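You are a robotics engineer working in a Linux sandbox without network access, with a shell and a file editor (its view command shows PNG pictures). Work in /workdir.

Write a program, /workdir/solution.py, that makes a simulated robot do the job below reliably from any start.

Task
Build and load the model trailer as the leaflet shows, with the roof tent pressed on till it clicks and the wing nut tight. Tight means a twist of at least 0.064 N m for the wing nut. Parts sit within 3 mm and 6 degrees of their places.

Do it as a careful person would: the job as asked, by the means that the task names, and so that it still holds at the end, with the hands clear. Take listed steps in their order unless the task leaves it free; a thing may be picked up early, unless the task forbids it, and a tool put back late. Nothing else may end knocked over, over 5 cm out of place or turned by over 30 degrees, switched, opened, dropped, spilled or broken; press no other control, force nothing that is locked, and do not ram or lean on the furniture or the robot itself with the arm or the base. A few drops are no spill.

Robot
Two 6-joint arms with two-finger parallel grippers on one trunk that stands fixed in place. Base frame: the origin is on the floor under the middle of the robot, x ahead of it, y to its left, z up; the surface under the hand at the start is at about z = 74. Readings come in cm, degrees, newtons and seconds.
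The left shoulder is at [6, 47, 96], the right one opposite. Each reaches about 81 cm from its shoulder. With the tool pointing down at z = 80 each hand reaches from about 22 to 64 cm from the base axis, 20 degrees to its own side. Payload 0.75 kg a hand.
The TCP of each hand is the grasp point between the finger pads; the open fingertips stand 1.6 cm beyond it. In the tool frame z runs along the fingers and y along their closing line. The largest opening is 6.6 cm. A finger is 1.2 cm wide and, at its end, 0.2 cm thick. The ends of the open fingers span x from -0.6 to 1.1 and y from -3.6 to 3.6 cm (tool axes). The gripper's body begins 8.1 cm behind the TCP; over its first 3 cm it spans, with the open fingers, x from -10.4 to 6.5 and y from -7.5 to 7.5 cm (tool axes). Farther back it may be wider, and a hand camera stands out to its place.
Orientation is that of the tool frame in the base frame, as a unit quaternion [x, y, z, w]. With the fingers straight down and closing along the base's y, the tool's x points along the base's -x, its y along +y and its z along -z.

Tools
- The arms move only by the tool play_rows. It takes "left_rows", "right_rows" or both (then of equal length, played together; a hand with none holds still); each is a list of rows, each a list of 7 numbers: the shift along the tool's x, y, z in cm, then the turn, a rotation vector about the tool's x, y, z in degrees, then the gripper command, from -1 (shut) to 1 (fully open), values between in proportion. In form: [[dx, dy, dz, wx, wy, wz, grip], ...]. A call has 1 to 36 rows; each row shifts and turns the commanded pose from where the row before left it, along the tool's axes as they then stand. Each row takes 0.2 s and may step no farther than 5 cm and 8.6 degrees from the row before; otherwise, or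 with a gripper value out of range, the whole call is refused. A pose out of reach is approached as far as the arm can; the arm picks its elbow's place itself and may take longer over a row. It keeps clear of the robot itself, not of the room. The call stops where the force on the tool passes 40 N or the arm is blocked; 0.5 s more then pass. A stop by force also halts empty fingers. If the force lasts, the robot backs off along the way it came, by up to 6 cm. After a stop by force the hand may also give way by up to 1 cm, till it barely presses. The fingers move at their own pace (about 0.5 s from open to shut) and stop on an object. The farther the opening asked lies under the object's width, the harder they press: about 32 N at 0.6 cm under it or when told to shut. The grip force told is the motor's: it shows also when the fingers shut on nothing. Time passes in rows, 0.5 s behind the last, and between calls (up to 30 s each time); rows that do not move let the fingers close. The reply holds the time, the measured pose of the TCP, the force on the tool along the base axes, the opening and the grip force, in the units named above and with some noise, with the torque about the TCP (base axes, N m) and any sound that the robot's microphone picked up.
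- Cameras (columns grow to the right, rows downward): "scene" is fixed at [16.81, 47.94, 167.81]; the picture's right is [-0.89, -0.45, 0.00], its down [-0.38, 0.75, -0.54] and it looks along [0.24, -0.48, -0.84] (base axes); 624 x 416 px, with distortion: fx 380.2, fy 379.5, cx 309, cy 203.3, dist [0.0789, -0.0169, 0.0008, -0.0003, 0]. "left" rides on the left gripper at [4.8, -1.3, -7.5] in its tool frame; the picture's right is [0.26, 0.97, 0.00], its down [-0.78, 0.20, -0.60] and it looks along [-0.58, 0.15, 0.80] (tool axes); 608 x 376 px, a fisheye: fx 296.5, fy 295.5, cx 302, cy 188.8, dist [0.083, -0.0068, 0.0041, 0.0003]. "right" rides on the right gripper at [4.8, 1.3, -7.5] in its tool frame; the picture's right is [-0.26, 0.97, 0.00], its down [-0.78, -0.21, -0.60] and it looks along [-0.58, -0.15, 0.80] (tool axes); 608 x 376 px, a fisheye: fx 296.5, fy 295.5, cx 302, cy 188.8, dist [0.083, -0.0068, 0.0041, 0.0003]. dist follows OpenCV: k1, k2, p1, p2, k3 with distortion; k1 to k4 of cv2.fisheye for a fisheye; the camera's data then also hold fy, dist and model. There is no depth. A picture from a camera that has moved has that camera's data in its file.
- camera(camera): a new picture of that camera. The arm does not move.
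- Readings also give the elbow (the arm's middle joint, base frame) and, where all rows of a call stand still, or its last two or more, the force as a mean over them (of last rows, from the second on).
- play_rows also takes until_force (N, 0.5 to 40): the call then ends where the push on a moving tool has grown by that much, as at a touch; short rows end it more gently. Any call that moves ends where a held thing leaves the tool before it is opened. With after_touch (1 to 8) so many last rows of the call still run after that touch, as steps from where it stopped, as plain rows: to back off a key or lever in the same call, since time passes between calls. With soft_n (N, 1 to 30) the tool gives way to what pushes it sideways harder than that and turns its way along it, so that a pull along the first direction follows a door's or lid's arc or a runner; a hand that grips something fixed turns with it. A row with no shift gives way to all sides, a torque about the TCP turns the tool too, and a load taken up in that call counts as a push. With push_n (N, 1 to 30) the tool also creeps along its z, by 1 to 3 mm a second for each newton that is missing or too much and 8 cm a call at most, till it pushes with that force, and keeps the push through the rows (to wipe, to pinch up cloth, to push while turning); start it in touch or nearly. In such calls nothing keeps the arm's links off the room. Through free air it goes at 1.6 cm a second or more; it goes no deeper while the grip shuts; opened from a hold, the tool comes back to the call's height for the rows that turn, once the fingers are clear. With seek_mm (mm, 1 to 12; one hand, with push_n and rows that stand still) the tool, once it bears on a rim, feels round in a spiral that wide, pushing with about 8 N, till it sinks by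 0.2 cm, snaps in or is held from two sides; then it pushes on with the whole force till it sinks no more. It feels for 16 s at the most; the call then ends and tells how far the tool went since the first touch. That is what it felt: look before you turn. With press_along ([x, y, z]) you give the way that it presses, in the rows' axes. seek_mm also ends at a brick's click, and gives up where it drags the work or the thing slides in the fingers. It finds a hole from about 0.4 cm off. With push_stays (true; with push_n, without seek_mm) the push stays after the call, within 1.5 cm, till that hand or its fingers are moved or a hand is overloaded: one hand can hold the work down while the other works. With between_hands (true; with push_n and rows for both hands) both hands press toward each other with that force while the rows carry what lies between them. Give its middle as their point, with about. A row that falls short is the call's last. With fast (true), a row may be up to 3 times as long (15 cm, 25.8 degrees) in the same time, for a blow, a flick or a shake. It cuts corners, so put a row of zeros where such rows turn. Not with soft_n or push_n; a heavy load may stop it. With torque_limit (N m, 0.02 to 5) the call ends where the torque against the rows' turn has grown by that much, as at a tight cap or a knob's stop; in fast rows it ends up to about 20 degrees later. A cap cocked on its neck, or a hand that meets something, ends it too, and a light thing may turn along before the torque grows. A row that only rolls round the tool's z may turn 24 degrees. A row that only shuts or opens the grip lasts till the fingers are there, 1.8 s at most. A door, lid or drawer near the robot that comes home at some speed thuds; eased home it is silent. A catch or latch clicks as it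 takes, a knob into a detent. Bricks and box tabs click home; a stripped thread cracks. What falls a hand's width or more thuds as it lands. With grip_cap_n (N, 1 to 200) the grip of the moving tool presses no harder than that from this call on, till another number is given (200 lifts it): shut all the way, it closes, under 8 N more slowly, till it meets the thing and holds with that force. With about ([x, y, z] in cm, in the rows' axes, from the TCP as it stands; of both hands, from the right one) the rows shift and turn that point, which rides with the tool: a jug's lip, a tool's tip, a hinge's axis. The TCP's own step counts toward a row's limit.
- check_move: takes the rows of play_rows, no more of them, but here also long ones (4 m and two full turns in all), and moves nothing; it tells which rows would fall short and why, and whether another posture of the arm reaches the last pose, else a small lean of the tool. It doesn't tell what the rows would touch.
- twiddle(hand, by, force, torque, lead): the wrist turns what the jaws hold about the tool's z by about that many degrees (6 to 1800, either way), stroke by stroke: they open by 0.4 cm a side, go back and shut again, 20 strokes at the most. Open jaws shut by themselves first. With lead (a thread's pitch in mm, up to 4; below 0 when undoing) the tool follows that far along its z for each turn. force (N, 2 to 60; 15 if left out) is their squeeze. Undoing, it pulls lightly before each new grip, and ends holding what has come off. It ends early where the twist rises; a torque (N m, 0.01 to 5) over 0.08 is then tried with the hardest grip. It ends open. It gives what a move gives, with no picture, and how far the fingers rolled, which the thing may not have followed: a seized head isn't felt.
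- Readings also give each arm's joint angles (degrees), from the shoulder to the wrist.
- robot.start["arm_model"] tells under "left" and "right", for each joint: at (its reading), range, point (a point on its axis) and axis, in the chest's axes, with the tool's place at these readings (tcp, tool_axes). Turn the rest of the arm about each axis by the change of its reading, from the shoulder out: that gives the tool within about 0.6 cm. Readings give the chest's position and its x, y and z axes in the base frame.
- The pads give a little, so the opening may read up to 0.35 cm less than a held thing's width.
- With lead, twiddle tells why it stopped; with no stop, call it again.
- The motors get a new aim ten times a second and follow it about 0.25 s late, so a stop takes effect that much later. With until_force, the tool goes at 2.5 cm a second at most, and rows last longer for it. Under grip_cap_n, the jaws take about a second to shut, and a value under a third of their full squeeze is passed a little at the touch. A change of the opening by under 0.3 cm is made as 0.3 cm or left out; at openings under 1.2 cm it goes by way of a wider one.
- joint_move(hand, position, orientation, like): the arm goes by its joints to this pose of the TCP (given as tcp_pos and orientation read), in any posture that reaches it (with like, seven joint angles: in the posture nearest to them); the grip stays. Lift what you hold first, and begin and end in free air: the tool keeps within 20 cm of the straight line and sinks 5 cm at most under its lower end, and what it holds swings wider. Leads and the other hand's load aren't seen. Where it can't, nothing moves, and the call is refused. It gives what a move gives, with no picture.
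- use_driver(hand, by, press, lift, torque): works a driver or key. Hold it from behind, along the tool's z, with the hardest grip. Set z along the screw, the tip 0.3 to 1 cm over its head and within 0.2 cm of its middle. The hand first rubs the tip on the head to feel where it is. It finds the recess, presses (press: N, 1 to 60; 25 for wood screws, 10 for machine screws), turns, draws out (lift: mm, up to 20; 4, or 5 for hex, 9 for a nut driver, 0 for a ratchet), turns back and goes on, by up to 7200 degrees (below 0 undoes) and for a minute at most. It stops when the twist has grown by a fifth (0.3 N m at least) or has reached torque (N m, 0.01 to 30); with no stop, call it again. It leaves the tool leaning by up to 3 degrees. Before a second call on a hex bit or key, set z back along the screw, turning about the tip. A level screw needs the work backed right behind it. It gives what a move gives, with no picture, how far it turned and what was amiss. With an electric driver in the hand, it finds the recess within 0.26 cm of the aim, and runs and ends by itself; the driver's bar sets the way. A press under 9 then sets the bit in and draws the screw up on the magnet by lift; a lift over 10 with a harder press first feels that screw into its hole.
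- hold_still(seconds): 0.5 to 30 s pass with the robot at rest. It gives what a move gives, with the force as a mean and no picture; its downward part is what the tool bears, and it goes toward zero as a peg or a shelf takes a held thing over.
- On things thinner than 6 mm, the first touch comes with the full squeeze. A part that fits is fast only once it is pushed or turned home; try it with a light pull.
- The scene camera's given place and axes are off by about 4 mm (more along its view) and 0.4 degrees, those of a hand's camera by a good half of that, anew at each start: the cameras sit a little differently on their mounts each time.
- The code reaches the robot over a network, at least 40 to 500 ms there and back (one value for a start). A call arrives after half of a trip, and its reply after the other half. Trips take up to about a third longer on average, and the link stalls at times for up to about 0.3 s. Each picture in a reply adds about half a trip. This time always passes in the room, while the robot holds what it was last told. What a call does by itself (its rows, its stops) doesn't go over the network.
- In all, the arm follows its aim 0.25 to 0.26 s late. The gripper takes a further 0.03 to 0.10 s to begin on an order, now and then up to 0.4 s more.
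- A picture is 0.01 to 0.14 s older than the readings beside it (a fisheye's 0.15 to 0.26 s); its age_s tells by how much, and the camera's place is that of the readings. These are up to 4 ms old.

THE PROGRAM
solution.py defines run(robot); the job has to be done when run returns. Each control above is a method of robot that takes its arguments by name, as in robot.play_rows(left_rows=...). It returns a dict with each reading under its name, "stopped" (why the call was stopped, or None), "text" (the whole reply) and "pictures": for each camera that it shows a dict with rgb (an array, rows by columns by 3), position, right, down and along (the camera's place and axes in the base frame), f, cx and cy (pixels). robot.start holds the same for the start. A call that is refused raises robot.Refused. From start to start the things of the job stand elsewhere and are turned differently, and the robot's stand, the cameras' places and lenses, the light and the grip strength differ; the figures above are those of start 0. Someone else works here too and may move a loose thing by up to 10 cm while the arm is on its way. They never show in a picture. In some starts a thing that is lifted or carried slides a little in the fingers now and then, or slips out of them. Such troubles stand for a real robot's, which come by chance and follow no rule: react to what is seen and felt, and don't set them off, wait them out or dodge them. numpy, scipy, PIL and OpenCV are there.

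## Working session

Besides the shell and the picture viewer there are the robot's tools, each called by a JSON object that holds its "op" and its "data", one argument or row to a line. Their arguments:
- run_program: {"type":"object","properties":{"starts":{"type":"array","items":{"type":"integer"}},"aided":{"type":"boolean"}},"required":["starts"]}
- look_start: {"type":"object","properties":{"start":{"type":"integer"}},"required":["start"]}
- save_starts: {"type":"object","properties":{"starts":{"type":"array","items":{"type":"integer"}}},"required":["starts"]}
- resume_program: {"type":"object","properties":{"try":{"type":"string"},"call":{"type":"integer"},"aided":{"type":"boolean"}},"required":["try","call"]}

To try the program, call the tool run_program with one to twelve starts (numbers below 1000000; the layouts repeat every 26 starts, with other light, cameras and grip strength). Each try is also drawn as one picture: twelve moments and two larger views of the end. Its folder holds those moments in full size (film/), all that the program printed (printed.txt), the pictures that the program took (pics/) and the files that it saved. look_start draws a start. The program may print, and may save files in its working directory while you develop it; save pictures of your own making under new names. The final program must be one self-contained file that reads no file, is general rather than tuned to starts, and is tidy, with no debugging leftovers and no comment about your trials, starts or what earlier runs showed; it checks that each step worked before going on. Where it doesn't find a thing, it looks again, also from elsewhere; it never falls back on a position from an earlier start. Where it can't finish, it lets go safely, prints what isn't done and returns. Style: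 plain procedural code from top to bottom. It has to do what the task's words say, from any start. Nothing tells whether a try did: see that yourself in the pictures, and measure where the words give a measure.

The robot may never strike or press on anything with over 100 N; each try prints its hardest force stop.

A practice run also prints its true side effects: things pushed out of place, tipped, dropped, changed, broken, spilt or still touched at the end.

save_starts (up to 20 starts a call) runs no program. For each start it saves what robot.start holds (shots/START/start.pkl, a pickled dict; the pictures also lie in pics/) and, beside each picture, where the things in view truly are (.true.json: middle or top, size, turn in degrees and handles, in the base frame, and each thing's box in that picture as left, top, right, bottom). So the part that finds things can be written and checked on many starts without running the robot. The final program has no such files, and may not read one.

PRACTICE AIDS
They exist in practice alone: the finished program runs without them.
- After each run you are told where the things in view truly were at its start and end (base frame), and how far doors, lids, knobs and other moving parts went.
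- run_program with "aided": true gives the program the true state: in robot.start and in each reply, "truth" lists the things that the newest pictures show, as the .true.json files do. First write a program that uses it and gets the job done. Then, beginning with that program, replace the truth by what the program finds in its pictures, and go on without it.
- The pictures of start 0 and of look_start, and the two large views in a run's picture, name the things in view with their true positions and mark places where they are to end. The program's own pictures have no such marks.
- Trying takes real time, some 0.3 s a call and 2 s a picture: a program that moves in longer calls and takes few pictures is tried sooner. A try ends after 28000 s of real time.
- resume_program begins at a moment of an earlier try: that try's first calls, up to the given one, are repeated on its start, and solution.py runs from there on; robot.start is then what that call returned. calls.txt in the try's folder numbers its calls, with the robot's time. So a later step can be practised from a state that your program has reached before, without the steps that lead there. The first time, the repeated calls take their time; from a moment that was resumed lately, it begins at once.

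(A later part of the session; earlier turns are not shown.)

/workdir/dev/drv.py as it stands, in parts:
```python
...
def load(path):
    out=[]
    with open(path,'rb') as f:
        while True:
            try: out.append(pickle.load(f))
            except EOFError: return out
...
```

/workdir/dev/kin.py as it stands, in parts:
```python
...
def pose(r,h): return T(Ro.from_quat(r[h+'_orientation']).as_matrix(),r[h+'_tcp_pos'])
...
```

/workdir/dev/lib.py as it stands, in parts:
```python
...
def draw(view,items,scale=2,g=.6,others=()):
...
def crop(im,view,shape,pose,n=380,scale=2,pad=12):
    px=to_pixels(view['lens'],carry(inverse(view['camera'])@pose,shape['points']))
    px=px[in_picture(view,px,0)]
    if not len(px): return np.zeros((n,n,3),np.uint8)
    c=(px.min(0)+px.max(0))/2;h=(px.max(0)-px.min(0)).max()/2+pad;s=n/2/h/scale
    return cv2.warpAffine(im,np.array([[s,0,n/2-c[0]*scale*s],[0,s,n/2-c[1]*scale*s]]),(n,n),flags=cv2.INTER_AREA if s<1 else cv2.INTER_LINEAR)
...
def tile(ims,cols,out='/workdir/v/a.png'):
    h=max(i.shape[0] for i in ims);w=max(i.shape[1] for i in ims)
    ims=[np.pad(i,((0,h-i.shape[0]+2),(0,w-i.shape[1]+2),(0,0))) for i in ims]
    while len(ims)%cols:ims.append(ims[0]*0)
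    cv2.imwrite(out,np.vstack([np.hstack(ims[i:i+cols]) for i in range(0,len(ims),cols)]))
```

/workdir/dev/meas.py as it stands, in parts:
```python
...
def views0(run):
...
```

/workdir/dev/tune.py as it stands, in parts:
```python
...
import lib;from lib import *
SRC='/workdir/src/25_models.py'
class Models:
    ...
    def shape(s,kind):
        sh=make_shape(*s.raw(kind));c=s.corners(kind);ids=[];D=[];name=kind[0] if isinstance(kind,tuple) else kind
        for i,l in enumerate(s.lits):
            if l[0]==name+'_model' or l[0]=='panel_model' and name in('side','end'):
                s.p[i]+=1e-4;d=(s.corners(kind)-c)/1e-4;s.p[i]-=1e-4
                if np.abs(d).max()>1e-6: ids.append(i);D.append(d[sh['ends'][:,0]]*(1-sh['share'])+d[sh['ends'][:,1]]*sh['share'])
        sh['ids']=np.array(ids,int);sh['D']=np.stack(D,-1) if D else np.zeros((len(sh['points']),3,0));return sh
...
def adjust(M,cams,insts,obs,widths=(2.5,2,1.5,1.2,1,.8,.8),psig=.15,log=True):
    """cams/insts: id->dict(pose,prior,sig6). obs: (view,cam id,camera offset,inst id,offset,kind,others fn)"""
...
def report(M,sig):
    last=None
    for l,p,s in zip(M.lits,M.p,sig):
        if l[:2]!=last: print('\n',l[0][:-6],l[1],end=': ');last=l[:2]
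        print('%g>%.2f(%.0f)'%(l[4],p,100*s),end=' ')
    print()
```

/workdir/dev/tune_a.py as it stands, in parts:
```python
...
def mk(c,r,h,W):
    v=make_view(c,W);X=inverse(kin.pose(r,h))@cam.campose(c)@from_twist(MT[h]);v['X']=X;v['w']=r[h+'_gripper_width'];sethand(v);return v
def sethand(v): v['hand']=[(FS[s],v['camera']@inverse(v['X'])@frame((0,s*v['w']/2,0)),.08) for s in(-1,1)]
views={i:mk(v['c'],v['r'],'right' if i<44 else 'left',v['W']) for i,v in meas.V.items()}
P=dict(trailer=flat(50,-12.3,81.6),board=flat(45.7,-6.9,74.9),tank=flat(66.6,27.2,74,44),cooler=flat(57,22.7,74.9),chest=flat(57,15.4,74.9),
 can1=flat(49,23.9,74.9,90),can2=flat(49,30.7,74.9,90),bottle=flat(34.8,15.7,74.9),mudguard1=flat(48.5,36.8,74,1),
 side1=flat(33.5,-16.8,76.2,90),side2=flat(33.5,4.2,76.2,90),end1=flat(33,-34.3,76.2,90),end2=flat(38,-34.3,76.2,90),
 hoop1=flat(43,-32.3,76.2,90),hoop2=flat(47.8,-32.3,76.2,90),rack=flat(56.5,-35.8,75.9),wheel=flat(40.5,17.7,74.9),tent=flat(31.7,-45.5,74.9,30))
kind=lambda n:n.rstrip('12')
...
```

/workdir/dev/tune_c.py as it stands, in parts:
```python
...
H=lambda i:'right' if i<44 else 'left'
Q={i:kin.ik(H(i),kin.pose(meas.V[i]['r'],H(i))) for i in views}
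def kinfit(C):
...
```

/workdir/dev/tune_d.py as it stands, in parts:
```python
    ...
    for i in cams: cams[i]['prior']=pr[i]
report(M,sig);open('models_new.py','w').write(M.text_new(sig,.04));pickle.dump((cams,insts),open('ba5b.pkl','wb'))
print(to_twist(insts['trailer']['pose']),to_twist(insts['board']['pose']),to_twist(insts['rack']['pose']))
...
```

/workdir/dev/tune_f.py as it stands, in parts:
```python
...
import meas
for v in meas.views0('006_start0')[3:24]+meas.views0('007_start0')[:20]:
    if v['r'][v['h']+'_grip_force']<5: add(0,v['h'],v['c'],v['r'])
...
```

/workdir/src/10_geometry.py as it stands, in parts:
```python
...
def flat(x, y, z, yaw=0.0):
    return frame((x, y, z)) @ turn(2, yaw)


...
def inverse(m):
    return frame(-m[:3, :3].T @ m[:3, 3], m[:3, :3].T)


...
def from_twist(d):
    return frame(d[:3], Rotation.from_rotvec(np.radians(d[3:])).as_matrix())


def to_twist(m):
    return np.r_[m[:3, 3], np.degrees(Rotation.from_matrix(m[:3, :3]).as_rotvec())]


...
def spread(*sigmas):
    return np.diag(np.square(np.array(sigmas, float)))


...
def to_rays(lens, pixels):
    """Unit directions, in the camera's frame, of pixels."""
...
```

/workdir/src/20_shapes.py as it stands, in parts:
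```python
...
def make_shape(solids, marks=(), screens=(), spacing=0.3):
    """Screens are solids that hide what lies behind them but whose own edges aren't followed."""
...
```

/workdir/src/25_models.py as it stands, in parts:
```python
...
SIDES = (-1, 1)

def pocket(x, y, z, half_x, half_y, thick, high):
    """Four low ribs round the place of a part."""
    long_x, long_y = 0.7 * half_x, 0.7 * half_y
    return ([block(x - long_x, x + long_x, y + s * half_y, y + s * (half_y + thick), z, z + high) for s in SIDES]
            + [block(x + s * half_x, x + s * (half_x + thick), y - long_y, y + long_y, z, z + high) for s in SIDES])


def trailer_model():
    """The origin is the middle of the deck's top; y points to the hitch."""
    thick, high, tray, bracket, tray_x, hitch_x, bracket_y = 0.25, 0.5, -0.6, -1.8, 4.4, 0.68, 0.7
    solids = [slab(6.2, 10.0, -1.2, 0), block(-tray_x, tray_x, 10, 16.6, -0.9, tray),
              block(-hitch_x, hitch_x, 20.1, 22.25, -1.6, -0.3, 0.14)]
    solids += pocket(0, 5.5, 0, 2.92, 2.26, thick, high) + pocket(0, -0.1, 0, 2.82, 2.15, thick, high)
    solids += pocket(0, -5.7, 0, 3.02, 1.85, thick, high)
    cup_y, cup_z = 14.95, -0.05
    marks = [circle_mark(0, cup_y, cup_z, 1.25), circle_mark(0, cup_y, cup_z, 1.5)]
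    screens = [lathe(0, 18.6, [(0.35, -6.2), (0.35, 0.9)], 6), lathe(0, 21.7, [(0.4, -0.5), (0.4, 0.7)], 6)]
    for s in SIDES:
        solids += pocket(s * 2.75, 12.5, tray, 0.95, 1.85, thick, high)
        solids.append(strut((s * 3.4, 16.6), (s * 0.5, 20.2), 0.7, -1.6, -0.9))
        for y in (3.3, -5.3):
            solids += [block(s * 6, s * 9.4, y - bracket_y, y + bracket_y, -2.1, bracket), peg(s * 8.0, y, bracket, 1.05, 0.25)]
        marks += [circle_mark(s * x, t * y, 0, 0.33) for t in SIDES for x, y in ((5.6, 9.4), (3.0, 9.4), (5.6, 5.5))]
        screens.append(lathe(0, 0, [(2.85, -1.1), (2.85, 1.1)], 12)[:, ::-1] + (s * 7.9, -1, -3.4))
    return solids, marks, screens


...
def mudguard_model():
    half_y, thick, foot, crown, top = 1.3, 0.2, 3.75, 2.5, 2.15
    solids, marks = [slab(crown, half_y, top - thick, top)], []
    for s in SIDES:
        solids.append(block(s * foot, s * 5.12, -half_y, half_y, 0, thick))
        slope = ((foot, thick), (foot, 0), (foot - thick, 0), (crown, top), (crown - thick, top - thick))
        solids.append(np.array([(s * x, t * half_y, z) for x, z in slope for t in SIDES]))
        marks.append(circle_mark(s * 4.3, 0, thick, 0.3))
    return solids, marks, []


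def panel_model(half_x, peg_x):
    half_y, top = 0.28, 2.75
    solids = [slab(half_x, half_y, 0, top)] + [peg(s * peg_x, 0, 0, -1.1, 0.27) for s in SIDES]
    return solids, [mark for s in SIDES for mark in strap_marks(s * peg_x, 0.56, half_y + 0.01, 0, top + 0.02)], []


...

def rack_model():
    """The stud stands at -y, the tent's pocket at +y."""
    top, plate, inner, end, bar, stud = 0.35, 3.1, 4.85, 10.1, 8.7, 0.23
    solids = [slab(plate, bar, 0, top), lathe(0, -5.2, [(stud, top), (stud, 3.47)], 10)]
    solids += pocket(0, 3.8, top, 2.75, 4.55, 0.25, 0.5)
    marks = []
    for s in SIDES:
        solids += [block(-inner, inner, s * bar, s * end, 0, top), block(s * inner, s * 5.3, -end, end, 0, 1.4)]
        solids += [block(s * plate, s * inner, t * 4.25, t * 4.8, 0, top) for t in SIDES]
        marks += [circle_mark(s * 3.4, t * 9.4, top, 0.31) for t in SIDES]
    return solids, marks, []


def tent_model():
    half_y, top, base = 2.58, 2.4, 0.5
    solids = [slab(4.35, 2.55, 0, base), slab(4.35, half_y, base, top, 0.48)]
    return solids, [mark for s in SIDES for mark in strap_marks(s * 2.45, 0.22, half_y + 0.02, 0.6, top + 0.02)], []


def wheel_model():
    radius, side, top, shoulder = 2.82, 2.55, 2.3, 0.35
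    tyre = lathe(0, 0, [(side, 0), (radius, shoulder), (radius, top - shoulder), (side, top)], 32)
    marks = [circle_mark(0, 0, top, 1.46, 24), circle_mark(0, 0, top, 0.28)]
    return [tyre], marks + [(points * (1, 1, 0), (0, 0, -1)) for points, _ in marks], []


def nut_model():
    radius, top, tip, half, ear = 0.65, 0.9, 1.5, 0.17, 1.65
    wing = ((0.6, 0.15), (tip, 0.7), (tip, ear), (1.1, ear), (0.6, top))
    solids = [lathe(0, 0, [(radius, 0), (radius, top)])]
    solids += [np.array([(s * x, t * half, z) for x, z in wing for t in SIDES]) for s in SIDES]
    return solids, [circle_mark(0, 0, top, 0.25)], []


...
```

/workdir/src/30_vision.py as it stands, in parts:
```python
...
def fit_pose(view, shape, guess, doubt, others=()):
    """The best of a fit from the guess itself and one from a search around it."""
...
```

View /workdir/v/a.png

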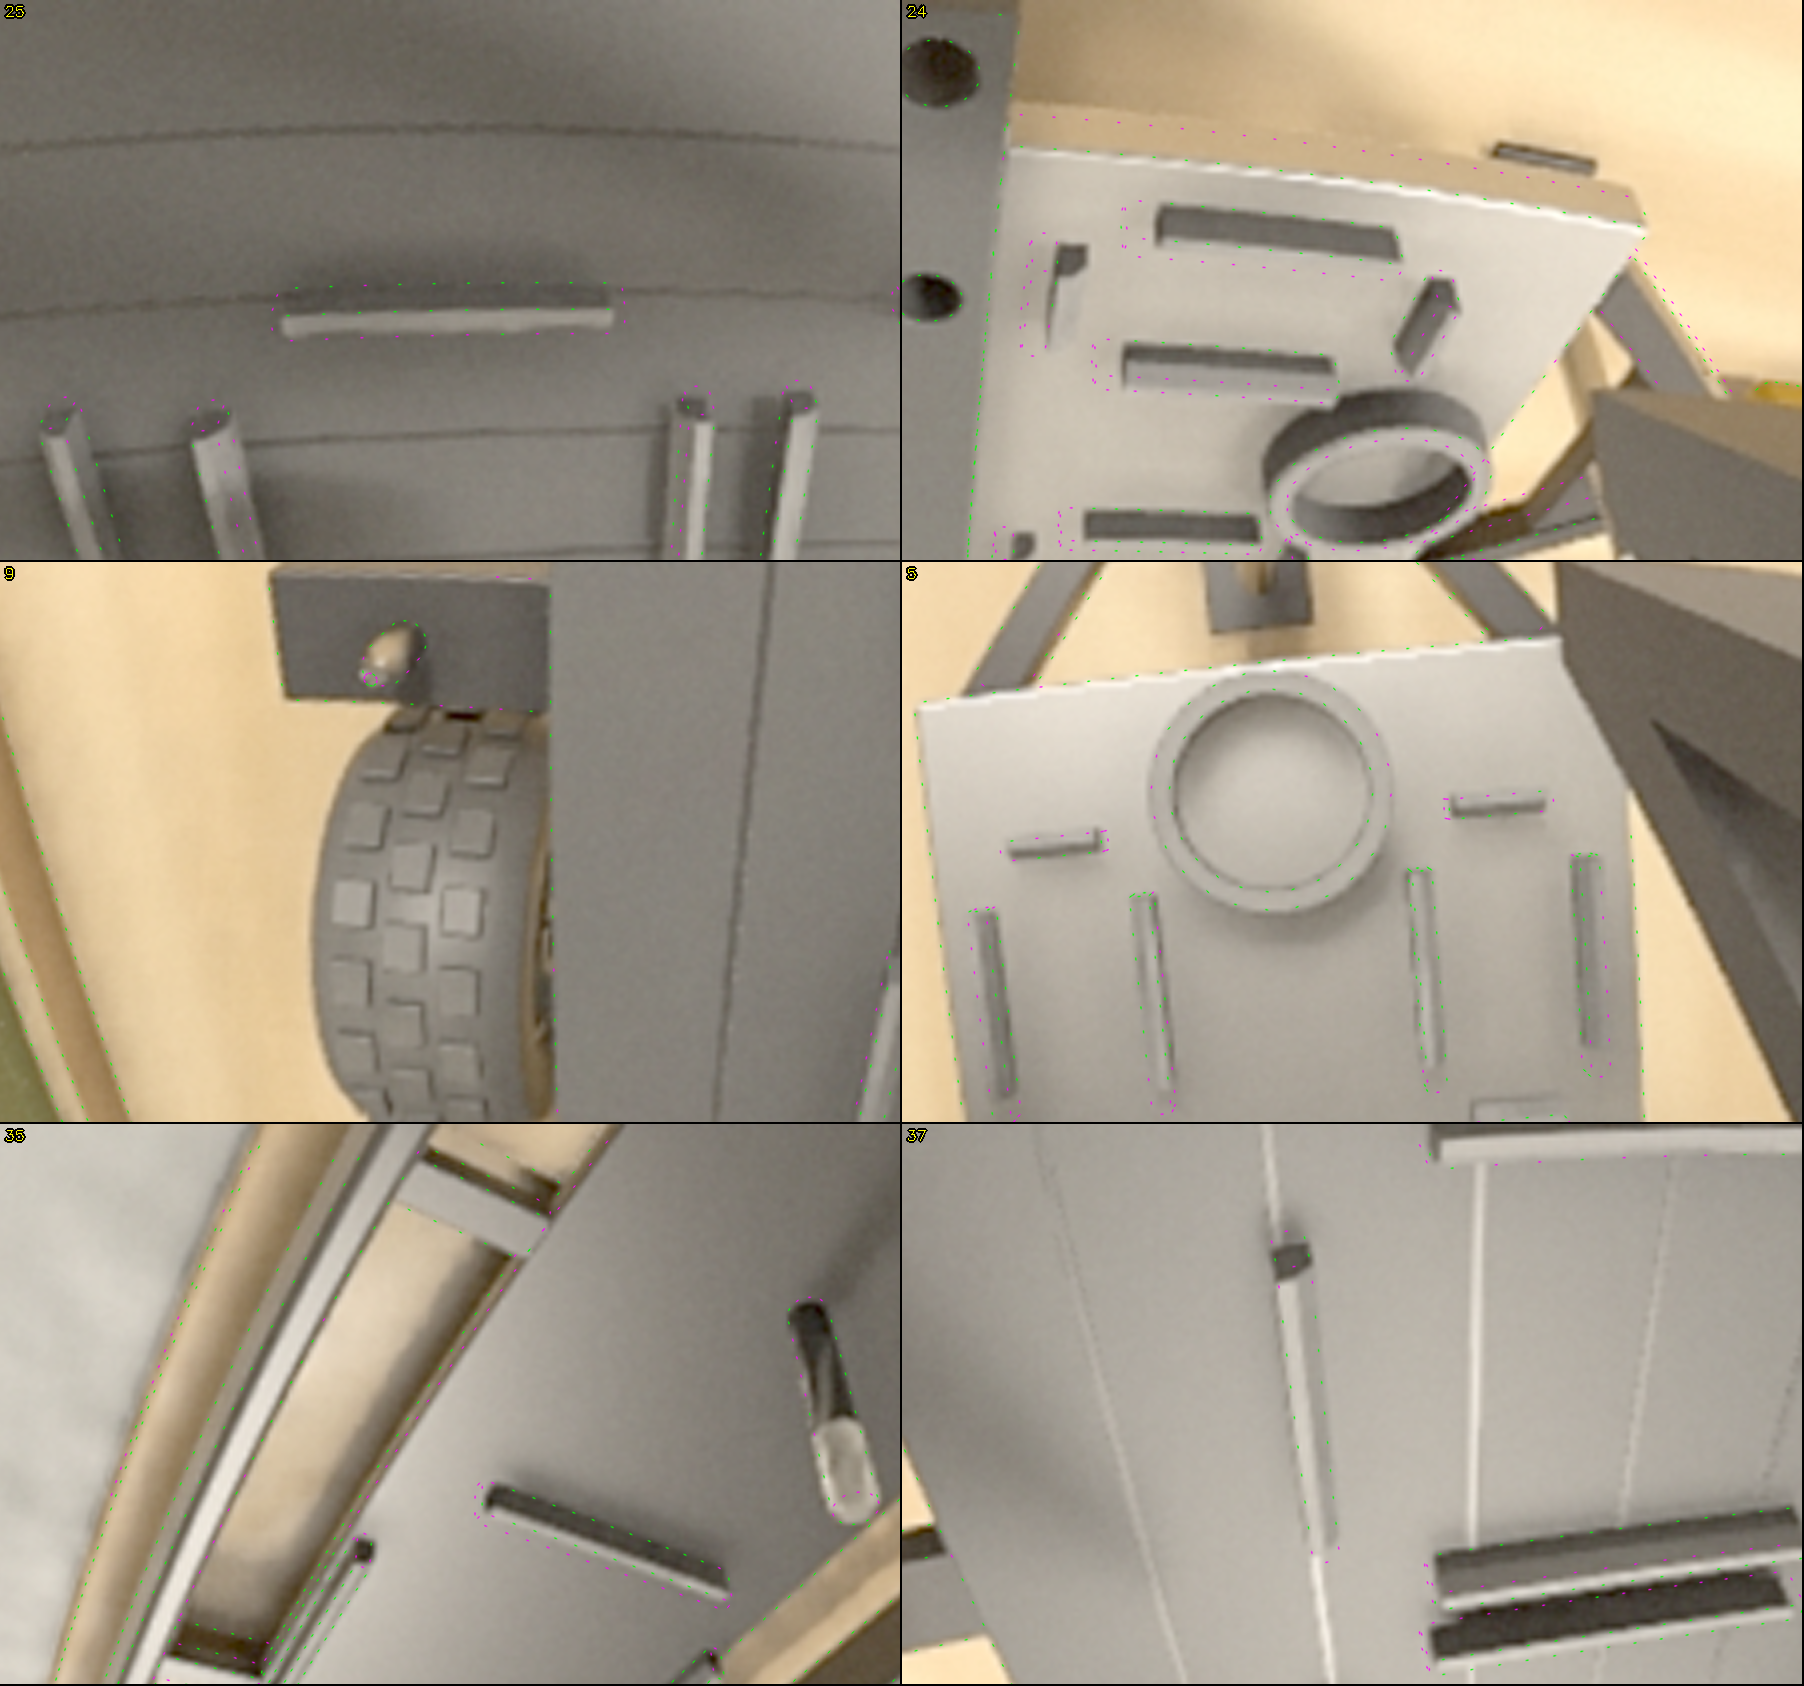

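```bash
cd /workdir; python3 - <<'E'
s=open('src/25_models.py').read()
a=s.index('def pocket');b=s.index('def trailer_model')
s=s[:a]+'''def pocket(x, y, z, half_x, half_y, high):
    """Four low ribs, chamfered on the inside, round the place of a part."""
    play, outer = 0.1, 0.38
    section = ((play, 0), (outer, 0), (outer, high), (0.22, high), (play, high - 0.25))
    ribs = [[(t * 0.7 * half_x, s * (half_y + d), h) for d, h in section for t in SIDES] for s in SIDES]
    ribs += [[(s * (half_x + d), t * 0.7 * half_y, h) for d, h in section for t in SIDES] for s in SIDES]
    return [np.array(rib) + (x, y, z) for rib in ribs]


'''+s[b:]
for o,n in [("thick, high, tray, bracket, tray_x, hitch_x, bracket_y = 0.25, 0.5, -0.6, -1.8, 4.4, 0.68, 0.7","high, tray, bracket, tray_x, hitch_x, bracket_y = 0.5, -0.6, -1.8, 4.4, 0.68, 0.68"),
("pocket(0, 5.5, 0, 2.92, 2.26, thick, high) + pocket(0, -0.1, 0, 2.82, 2.15, thick, high)","pocket(0, 5.6, 0, 2.8, 2.1, high) + pocket(0, 0, 0, 2.7, 2.0, high)"),
("pocket(0, -5.7, 0, 3.02, 1.85, thick, high)","pocket(0, -5.6, 0, 2.9, 1.7, high)"),
("pocket(s * 2.75, 12.5, tray, 0.95, 1.85, thick, high)","pocket(s * 2.7, 12.7, tray, 0.8, 1.7, 0.42)"),
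("16.6, -0.9, tray","16.6, -1.0, tray"),("-2.1, bracket","-2.3, bracket"),("14.95, -0.05","15.0, 0.0"),("cup_z, 1.25","cup_z, 1.2"),("cup_z, 1.5","cup_z, 1.48"),("bracket, 1.05, 0.25","bracket, 1.06, 0.23"),
("pocket(0, 3.8, top, 2.75, 4.55, 0.25, 0.5)","pocket(0, 3.8, top, 2.6, 4.4, 0.5)"),("0.35, 3.1, 4.85","0.3, 3.1, 4.85"),("3.47)], 10","3.45)], 10"),("0, 1.4)]","0, 1.35)]"),
("2.58, 2.4, 0.5","2.59, 2.38, 0.55"),("s * 2.45","s * 2.4"),("2.82, 2.55, 2.3, 0.35","2.83, 2.55, 2.22, 0.32"),("0.28, 2.75","0.28, 2.72"),("1.3, 0.2, 3.75, 2.5, 2.15","1.3, 0.23, 3.8, 2.5, 2.17"),("thick, 0.3))","thick, 0.27))")]:
    assert o in s,o;s=s.replace(o,n)
open('src/25_models.py','w').write(s)
E
cd dev; sed -i "s/or l\[0\]=='panel_model' and name in('side','end')/or l[0]=='panel_model' and name in('side','end') or l[0]=='pocket' and name in('trailer','rack')/" tune.py
cat > tune_e.py <<'E'
from tune_c import *
cams,insts=pickle.load(open('ba5b.pkl','rb'))
def others(view,S,me):
    sethand(view);return [(S[kind(n)],v['pose'],-.02) for n,v in insts.items() if n!=me and me!='nut' and n!='nut']
obs=[(v,i,np.eye(4),n,np.eye(4),kind(n),others) for i,v in views.items() for n in P if np.linalg.norm(P[n][:3,3]-cams[i]['pose'][:3,3])<(24 if n!='board' else 99)]
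M=Models(['trailer_model','rack_model','pocket'])
for ws in((1,.9),(.8,.7,.7),(.6,.6,.6)):
    sig=adjust(M,cams,insts,obs,ws,psig=.05,log=ws[0]==.6);pr,offs=kinfit({i:c['pose'] for i,c in cams.items()})
    for i in cams: cams[i]['prior']=pr[i]
report(M,sig);pickle.dump((cams,insts),open('ba5c.pkl','wb'))
# residuals against direction of last motion and gravity
import sys
for h in('right','left'):
    ids=[i for i in sorted(cams) if H(i)==h];E=np.array([kin.ik(h,cams[i]['pose']@inverse(views[i]['X']))-Q[i] for i in ids]);q=np.array([Q[i] for i in ids])
    dq=np.sign(np.diff(q,axis=0,prepend=q[:1]))
    def grav(q):
        z=lambda q:kin.fk(h,q)[2,3]*.3+.7*(kin.fk(h,q)@[0,0,-20,1])[2]
        return np.array([(z(q+np.eye(6)[k]*.01)-z(q))/np.radians(.01) for k in range(6)])
    G=np.array([grav(x) for x in q])
    for k in range(6):
        A=np.c_[np.ones(len(ids)),dq[:,k],G[:,k]-G[:,k].mean()];c=np.linalg.lstsq(A,E[:,k],rcond=None)[0]
        print(h,k,'std %.3f -> %.3f'%(E[:,k].std(),(E[:,k]-A@c).std()),c.round(3).tolist(),'gstd %.1f'%G[:,k].std())
U=meas.views0('007_start0');cams={};obs=[]
for i in range(35,40):
    u=U[i];v=mk(u['c'],u['r'],'left',u['W']);W=kin.fk('left',kin.ik('left',kin.pose(u['r'],'left'))+offs['left'][:6])@v['X']@from_twist(offs['left'][6:]);v['camera']=W;sethand(v);views[100+i]=v
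sh=make_shape(*nut_model(),spacing=.15);v=views[135];d=v['camera'][:3,:3]@to_rays(v['lens'],[325,133]);p=v['camera'][:3,3]+d*(74.9-v['camera'][2,3])/d[2]
f=max([fit_pose(v,sh,flat(p[0],p[1],74,a),spread(.3,.3,.1,1,1,15)) for a in range(0,180,30)],key=lambda f:f['match']);print(f['match'],to_twist(f['pose']))
insts={'nut':dict(pose=f['pose'],prior=f['pose'].copy(),sig=[.3,.3,.1,.1,.1,5])}
for i in range(135,140):
    g=fit_pose(views[i],sh,f['pose'],spread(.15,.15,.15,.3,.3,.3));W=f['pose']@inverse(g['pose'])@views[i]['camera'];print(g['match'])
    cams[i]=dict(pose=W,prior=views[i]['camera'],sig=[.1,.1,.1,.12,.12,.12]);obs.append((views[i],i,np.eye(4),'nut',np.eye(4),'nut',None))
M=Models(['nut_model']);sig=adjust(M,cams,insts,obs,(2,1.5,1.2,1,1,.8,.8,.7),psig=.15,log=False);report(M,sig)
sh=M.shape('nut');tile([crop(draw(views[i],[(sh,insts['nut']['pose'])],4),views[i],sh,insts['nut']['pose'],360,4) for i in cams],5)
E
time python3 tune_e.py
```

```text
left [-1.21 -0.08 -0.31  3.15  1.21  3.17  0.02  0.1   0.03 -0.02 -0.02 -0.01] res [0.05 0.06 0.06 0.05 0.08 0.08]
right [ 0.16  0.48 -0.72 -1.62  1.97 -0.17  0.08 -0.01  0.05 -0.16 -0.06 -0.04] res [0.12 0.08 0.11 0.11 0.1  0.1 ]
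left [-1.22 -0.06 -0.33  3.16  1.24  3.16  0.02  0.1   0.03 -0.02 -0.02 -0.02] res [0.05 0.06 0.06 0.06 0.1  0.09]
right [ 0.16  0.48 -0.72 -1.63  1.97 -0.17  0.08 -0.01  0.04 -0.16 -0.06 -0.04] res [0.12 0.08 0.11 0.12 0.1  0.11]
0.6 trailer 0.79/0.45 board 0.86/0.37 side 0.83/0.41 end 0.83/0.43 hoop 0.75/0.52 rack 0.77/0.46 tent 0.82/0.44 bottle 0.86/0.45 wheel 0.84/0.41 cooler 0.84/0.37 chest 0.81/0.47 can 0.83/0.44 mudguard 0.87/0.31 tank 0.89/0.41
0.6 trailer 0.79/0.45 board 0.86/0.36 side 0.85/0.41 end 0.83/0.43 hoop 0.75/0.52 rack 0.77/0.46 tent 0.82/0.43 bottle 0.86/0.45 wheel 0.85/0.41 cooler 0.83/0.36 chest 0.81/0.47 can 0.83/0.44 mudguard 0.87/0.31 tank 0.89/0.41
0.6 trailer 0.79/0.45 board 0.86/0.36 side 0.86/0.40 end 0.83/0.43 hoop 0.75/0.52 rack 0.78/0.46 tent 0.82/0.43 bottle 0.86/0.45 wheel 0.85/0.41 cooler 0.84/0.36 chest 0.81/0.47 can 0.83/0.44 mudguard 0.87/0.31 tank 0.89/0.41
left [-1.22 -0.05 -0.35  3.17  1.25  3.16  0.02  0.11  0.02 -0.01 -0.02 -0.02] res [0.05 0.07 0.07 0.07 0.11 0.1 ]
right [ 0.16  0.49 -0.72 -1.63  1.98 -0.16  0.08 -0.    0.04 -0.16 -0.06 -0.04] res [0.12 0.09 0.12 0.12 0.11 0.11]

  10: 0.1>0.11(1) 0.38>0.40(1) 
  11: 0.22>0.23(1) 0.25>0.20(1) 
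  12: 0.7>0.71(0) 
  13: 0.7>0.71(0) 
 trailer 19: 0.5>0.51(0) 0.6>0.59(0) 1.8>1.82(0) 4.4>4.39(0) 0.68>0.69(1) 0.68>0.68(0) 
 trailer 20: 6.2>6.19(0) 10>9.97(0) 1.2>1.25(1) 16.6>16.55(1) 1>1.23(1) 
 trailer 21: 20.1>20.10(2) 22.25>22.20(3) 1.6>1.61(4) 0.3>0.29(2) 0.14>0.19(3) 
 trailer 22: 5.6>5.59(0) 2.8>2.78(1) 2.1>2.07(1) 2.7>2.68(1) 2>1.97(1) 
 trailer 23: 5.6>5.61(0) 2.9>2.87(1) 1.7>1.67(1) 
 trailer 24: 15>15.00(1) 0>0.07(1) 
 trailer 25: 1.2>1.16(1) 1.48>1.44(0) 
 trailer 26: 18.6>18.60(5) 0.35>0.35(5) 6.2>6.20(5) 0.35>0.35(5) 0.9>0.90(5) 21.7>21.70(5) 0.4>0.40(5) 0.5>0.50(5) 0.4>0.40(5) 0.7>0.70(5) 
 trailer 28: 2.7>2.70(0) 12.7>12.69(0) 0.8>0.77(1) 1.7>1.67(1) 0.42>0.48(0) 
 trailer 29: 3.4>3.41(3) 16.6>16.62(3) 0.5>0.67(1) 20.2>20.22(2) 0.7>0.68(1) 1.6>1.26(2) 0.9>0.98(1) 
 trailer 30: 3.3>3.29(0) 5.3>5.30(0) 
 trailer 31: 9.4>9.38(1) 2.3>2.35(1) 8>8.01(1) 1.06>1.07(2) 0.23>0.21(0) 
 trailer 32: 0.33>0.33(0) 5.6>5.60(1) 9.4>9.39(1) 3>3.00(0) 9.4>9.40(1) 5.6>5.60(0) 5.5>5.50(0) 
 trailer 33: 2.85>2.85(5) 1.1>1.10(5) 2.85>2.85(5) 1.1>1.10(5) 7.9>7.90(5) 3.4>3.40(5) 
 rack 113: 0.3>0.28(1) 3.1>3.09(0) 4.85>4.84(0) 10.1>10.10(1) 8.7>8.71(0) 0.23>0.24(0) 
 rack 114: 5.2>5.23(1) 3.45>3.38(2) 
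 rack 115: 3.8>3.70(1) 2.6>2.58(1) 4.4>4.46(1) 0.5>0.53(1) 
 rack 118: 5.3>5.29(0) 1.35>1.32(1) 
 rack 119: 4.25>4.21(1) 4.8>4.79(1) 
 rack 120: 3.4>3.40(1) 9.4>9.41(1) 0.31>0.30(1) 
right 0 std 0.206 -> 0.190 [0.215, -0.082, 0.0] gstd 0.0
right 1 std 0.369 -> 0.308 [0.817, 0.004, -0.017] gstd 11.8
right 2 std 0.802 -> 0.692 [-1.334, 0.139, 0.084] gstd 4.2
right 3 std 0.310 -> 0.271 [-1.691, -0.107, 0.083] gstd 1.9
right 4 std 0.514 -> 0.490 [2.251, -0.012, 0.108] gstd 1.5
right 5 std 0.349 -> 0.347 [-0.055, 0.037, 0.0] gstd 0.0
left 0 std 0.104 -> 0.104 [-1.28, 0.011, 0.0] gstd 0.0
left 1 std 0.249 -> 0.242 [-0.048, -0.002, -0.011] gstd 5.6
left 2 std 0.382 -> 0.380 [-0.503, -0.01, 0.014] gstd 2.3
left 3 std 0.120 -> 0.116 [3.203, -0.027, -0.004] gstd 1.6
left 4 std 0.205 -> 0.196 [1.391, -0.074, 0.043] gstd 1.2
left 5 std 0.209 -> 0.209 [3.083, 0.008, 0.0] gstd 0.0
0.7879685218371086 [27.92 26.59 73.96  0.12 -0.19 46.36]
0.8122003315556072
0.714707268309284
0.7122504850021879
0.3840539434073105
0.3460688685107678

 nut 138: 0.65>0.63(1) 0.9>1.00(2) 1.5>1.51(1) 0.17>0.17(1) 1.65>1.66(2) 
 nut 139: 0.6>0.59(5) 0.15>-0.01(6) 0.7>0.70(4) 1.1>1.02(2) 0.6>0.62(3) 
 nut 142: 0.25>0.25(1) 
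real	1m9.766s
user	1m24.840s
sys	0m8.105s
```

View /workdir/v/a.png

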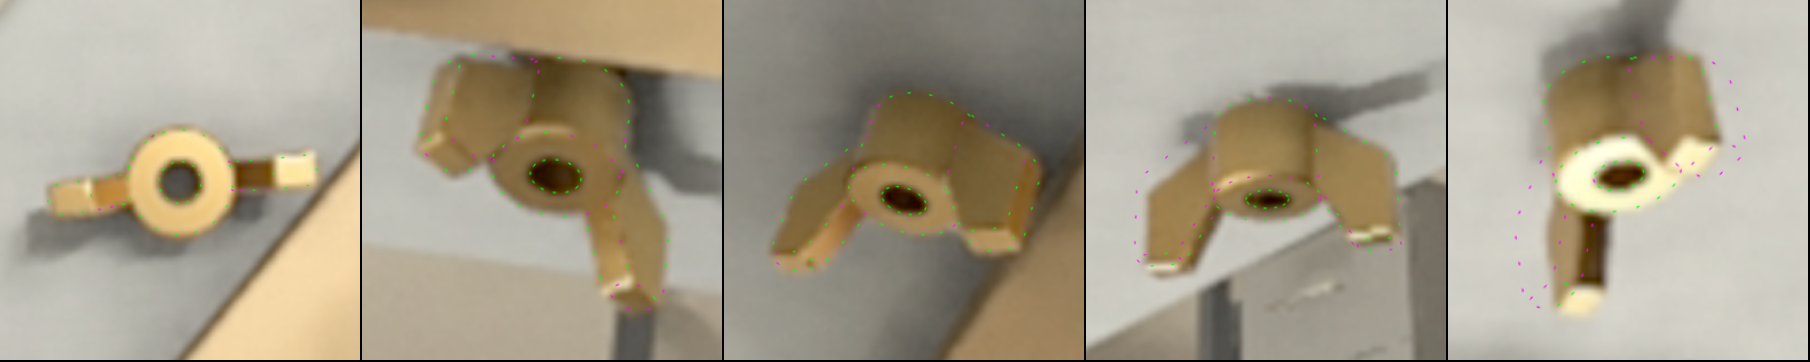

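```bash
cd /workdir; ls; ls src dev runs; wc -l src/* dev/*.py; cat src/10_geometry.py
```

```text
dev
lay.py
pics
runs
shots
solution.py
src
start0
v
dev:
__pycache__
ba5.pkl
ba5b.pkl
ba5c.pkl
calib1.py
cam.py
cams5.pkl
drv.py
kin.py
lib.py
meas.py
models_new.py
plan1.pkl
plan1.py
sfm1.pkl
sfm1.py
sfm2.pkl
sfm2.py
sheet.py
tune.py
tune_a.py
tune_b.py
tune_c.py
tune_d.py
tune_e.py
tune_f.py
z.py

runs:
003_start1
004_start0
005_start0
006_start0
007_start0

src:
10_geometry.py
20_shapes.py
25_models.py
30_vision.py
  121 src/10_geometry.py
   81 src/20_shapes.py
  164 src/25_models.py
  175 src/30_vision.py
   30 dev/calib1.py
   28 dev/cam.py
   74 dev/drv.py
   42 dev/kin.py
   30 dev/lib.py
   46 dev/meas.py
  162 dev/models_new.py
   53 dev/plan1.py
   33 dev/sfm1.py
   38 dev/sfm2.py
   15 dev/sheet.py
   68 dev/tune.py
   15 dev/tune_a.py
   13 dev/tune_b.py
   31 dev/tune_c.py
   16 dev/tune_d.py
   33 dev/tune_e.py
   21 dev/tune_f.py
   12 dev/z.py
 1301 total
import cv2
import numpy as np
from scipy.ndimage import gaussian_filter1d
from scipy.spatial import ConvexHull
from scipy.spatial.transform import Rotation

# ---------------------------------------------------------------------------------------------
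# Frames and cameras. Lengths are in cm, angles in degrees, frames are 4 x 4 matrices.
# ---------------------------------------------------------------------------------------------


def frame(position=(0, 0, 0), rotation=None):
    m = np.eye(4)
    m[:3, 3] = position
    if rotation is not None:
        m[:3, :3] = rotation
    return m


def turn(axis, angle):
    """The frame turned about the x (0), y (1) or z (2) axis."""
    c, s = np.cos(np.radians(angle)), np.sin(np.radians(angle))
    i, j = (axis + 1) % 3, (axis + 2) % 3
    m = np.eye(4)
    m[i, i], m[i, j], m[j, i], m[j, j] = c, -s, s, c
    return m


def flat(x, y, z, yaw=0.0):
    return frame((x, y, z)) @ turn(2, yaw)


def raised(m, height):
    return frame((0, 0, height)) @ m


def inverse(m):
    return frame(-m[:3, :3].T @ m[:3, 3], m[:3, :3].T)


def carry(m, points):
    return np.asarray(points, float) @ m[:3, :3].T + m[:3, 3]


def from_twist(d):
    return frame(d[:3], Rotation.from_rotvec(np.radians(d[3:])).as_matrix())


def to_twist(m):
    return np.r_[m[:3, 3], np.degrees(Rotation.from_matrix(m[:3, :3]).as_rotvec())]


def gap(a, b):
    """Distance and angle between two frames."""
    d = to_twist(inverse(a) @ b)
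    return np.linalg.norm(d[:3]), np.linalg.norm(d[3:])


def blend(a, b, share):
    return a @ from_twist(share * to_twist(inverse(a) @ b))


def yaw_of(m):
    return np.degrees(np.arctan2(m[1, 0] - m[0, 1], m[0, 0] + m[1, 1]))


def tilt_of(m):
    return np.degrees(np.arccos(np.clip(m[2, 2], -1, 1)))


def unit(v):
    v = np.asarray(v, float)
    return v / (np.linalg.norm(v, axis=-1, keepdims=True) + 1e-12)


def skew(v):
    return np.cross(np.eye(3), v)


def adjoint(m):
    """Turns a small twist given in the frame m into the same motion in m's parent frame."""
    r = m[:3, :3]
    return np.block([[r, np.radians(skew(m[:3, 3]) @ r)], [np.zeros((3, 3)), r]])


def spread(*sigmas):
    return np.diag(np.square(np.array(sigmas, float)))


def to_pixels(lens, p):
    """Pixels of points given in the camera's frame."""
    k = lens["dist"]
    if lens["model"] == "fisheye":
        r = np.hypot(p[..., 0], p[..., 1]) + 1e-9
        t = np.arctan2(r, p[..., 2])
        s = t * (1 + t**2 * (k[0] + t**2 * (k[1] + t**2 * (k[2] + t**2 * k[3])))) / r
        x, y = p[..., 0] * s, p[..., 1] * s
    else:
        depth = np.maximum(p[..., 2], 1e-3)
        a, b = np.clip(p[..., 0] / depth, -1.3, 1.3), np.clip(p[..., 1] / depth, -1.3, 1.3)
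        r2 = a * a + b * b
        s = 1 + r2 * (k[0] + r2 * (k[1] + r2 * k[4]))
        x = a * s + 2 * k[2] * a * b + k[3] * (r2 + 2 * a * a)
        y = b * s + 2 * k[3] * a * b + k[2] * (r2 + 2 * b * b)
    return np.stack([lens["f"] * x + lens["cx"], lens["fy"] * y + lens["cy"]], -1)


def to_rays(lens, pixels):
    """Unit directions, in the camera's frame, of pixels."""
    pixels = np.asarray(pixels, float)
    x, y = (pixels[..., 0] - lens["cx"]) / lens["f"], (pixels[..., 1] - lens["cy"]) / lens["fy"]
    fisheye = lens["model"] == "fisheye"
    k = lens["dist"][:4] if fisheye else (*lens["dist"][:2], lens["dist"][4], 0)
    d = np.hypot(x, y) + 1e-9
    t = d
    for _ in range(12):
        t = d / (1 + t**2 * (k[0] + t**2 * (k[1] + t**2 * (k[2] + t**2 * k[3]))))
    t = t if fisheye else np.arctan(t)
    return np.stack([x / d * np.sin(t), y / d * np.sin(t), np.cos(t)], -1)
```

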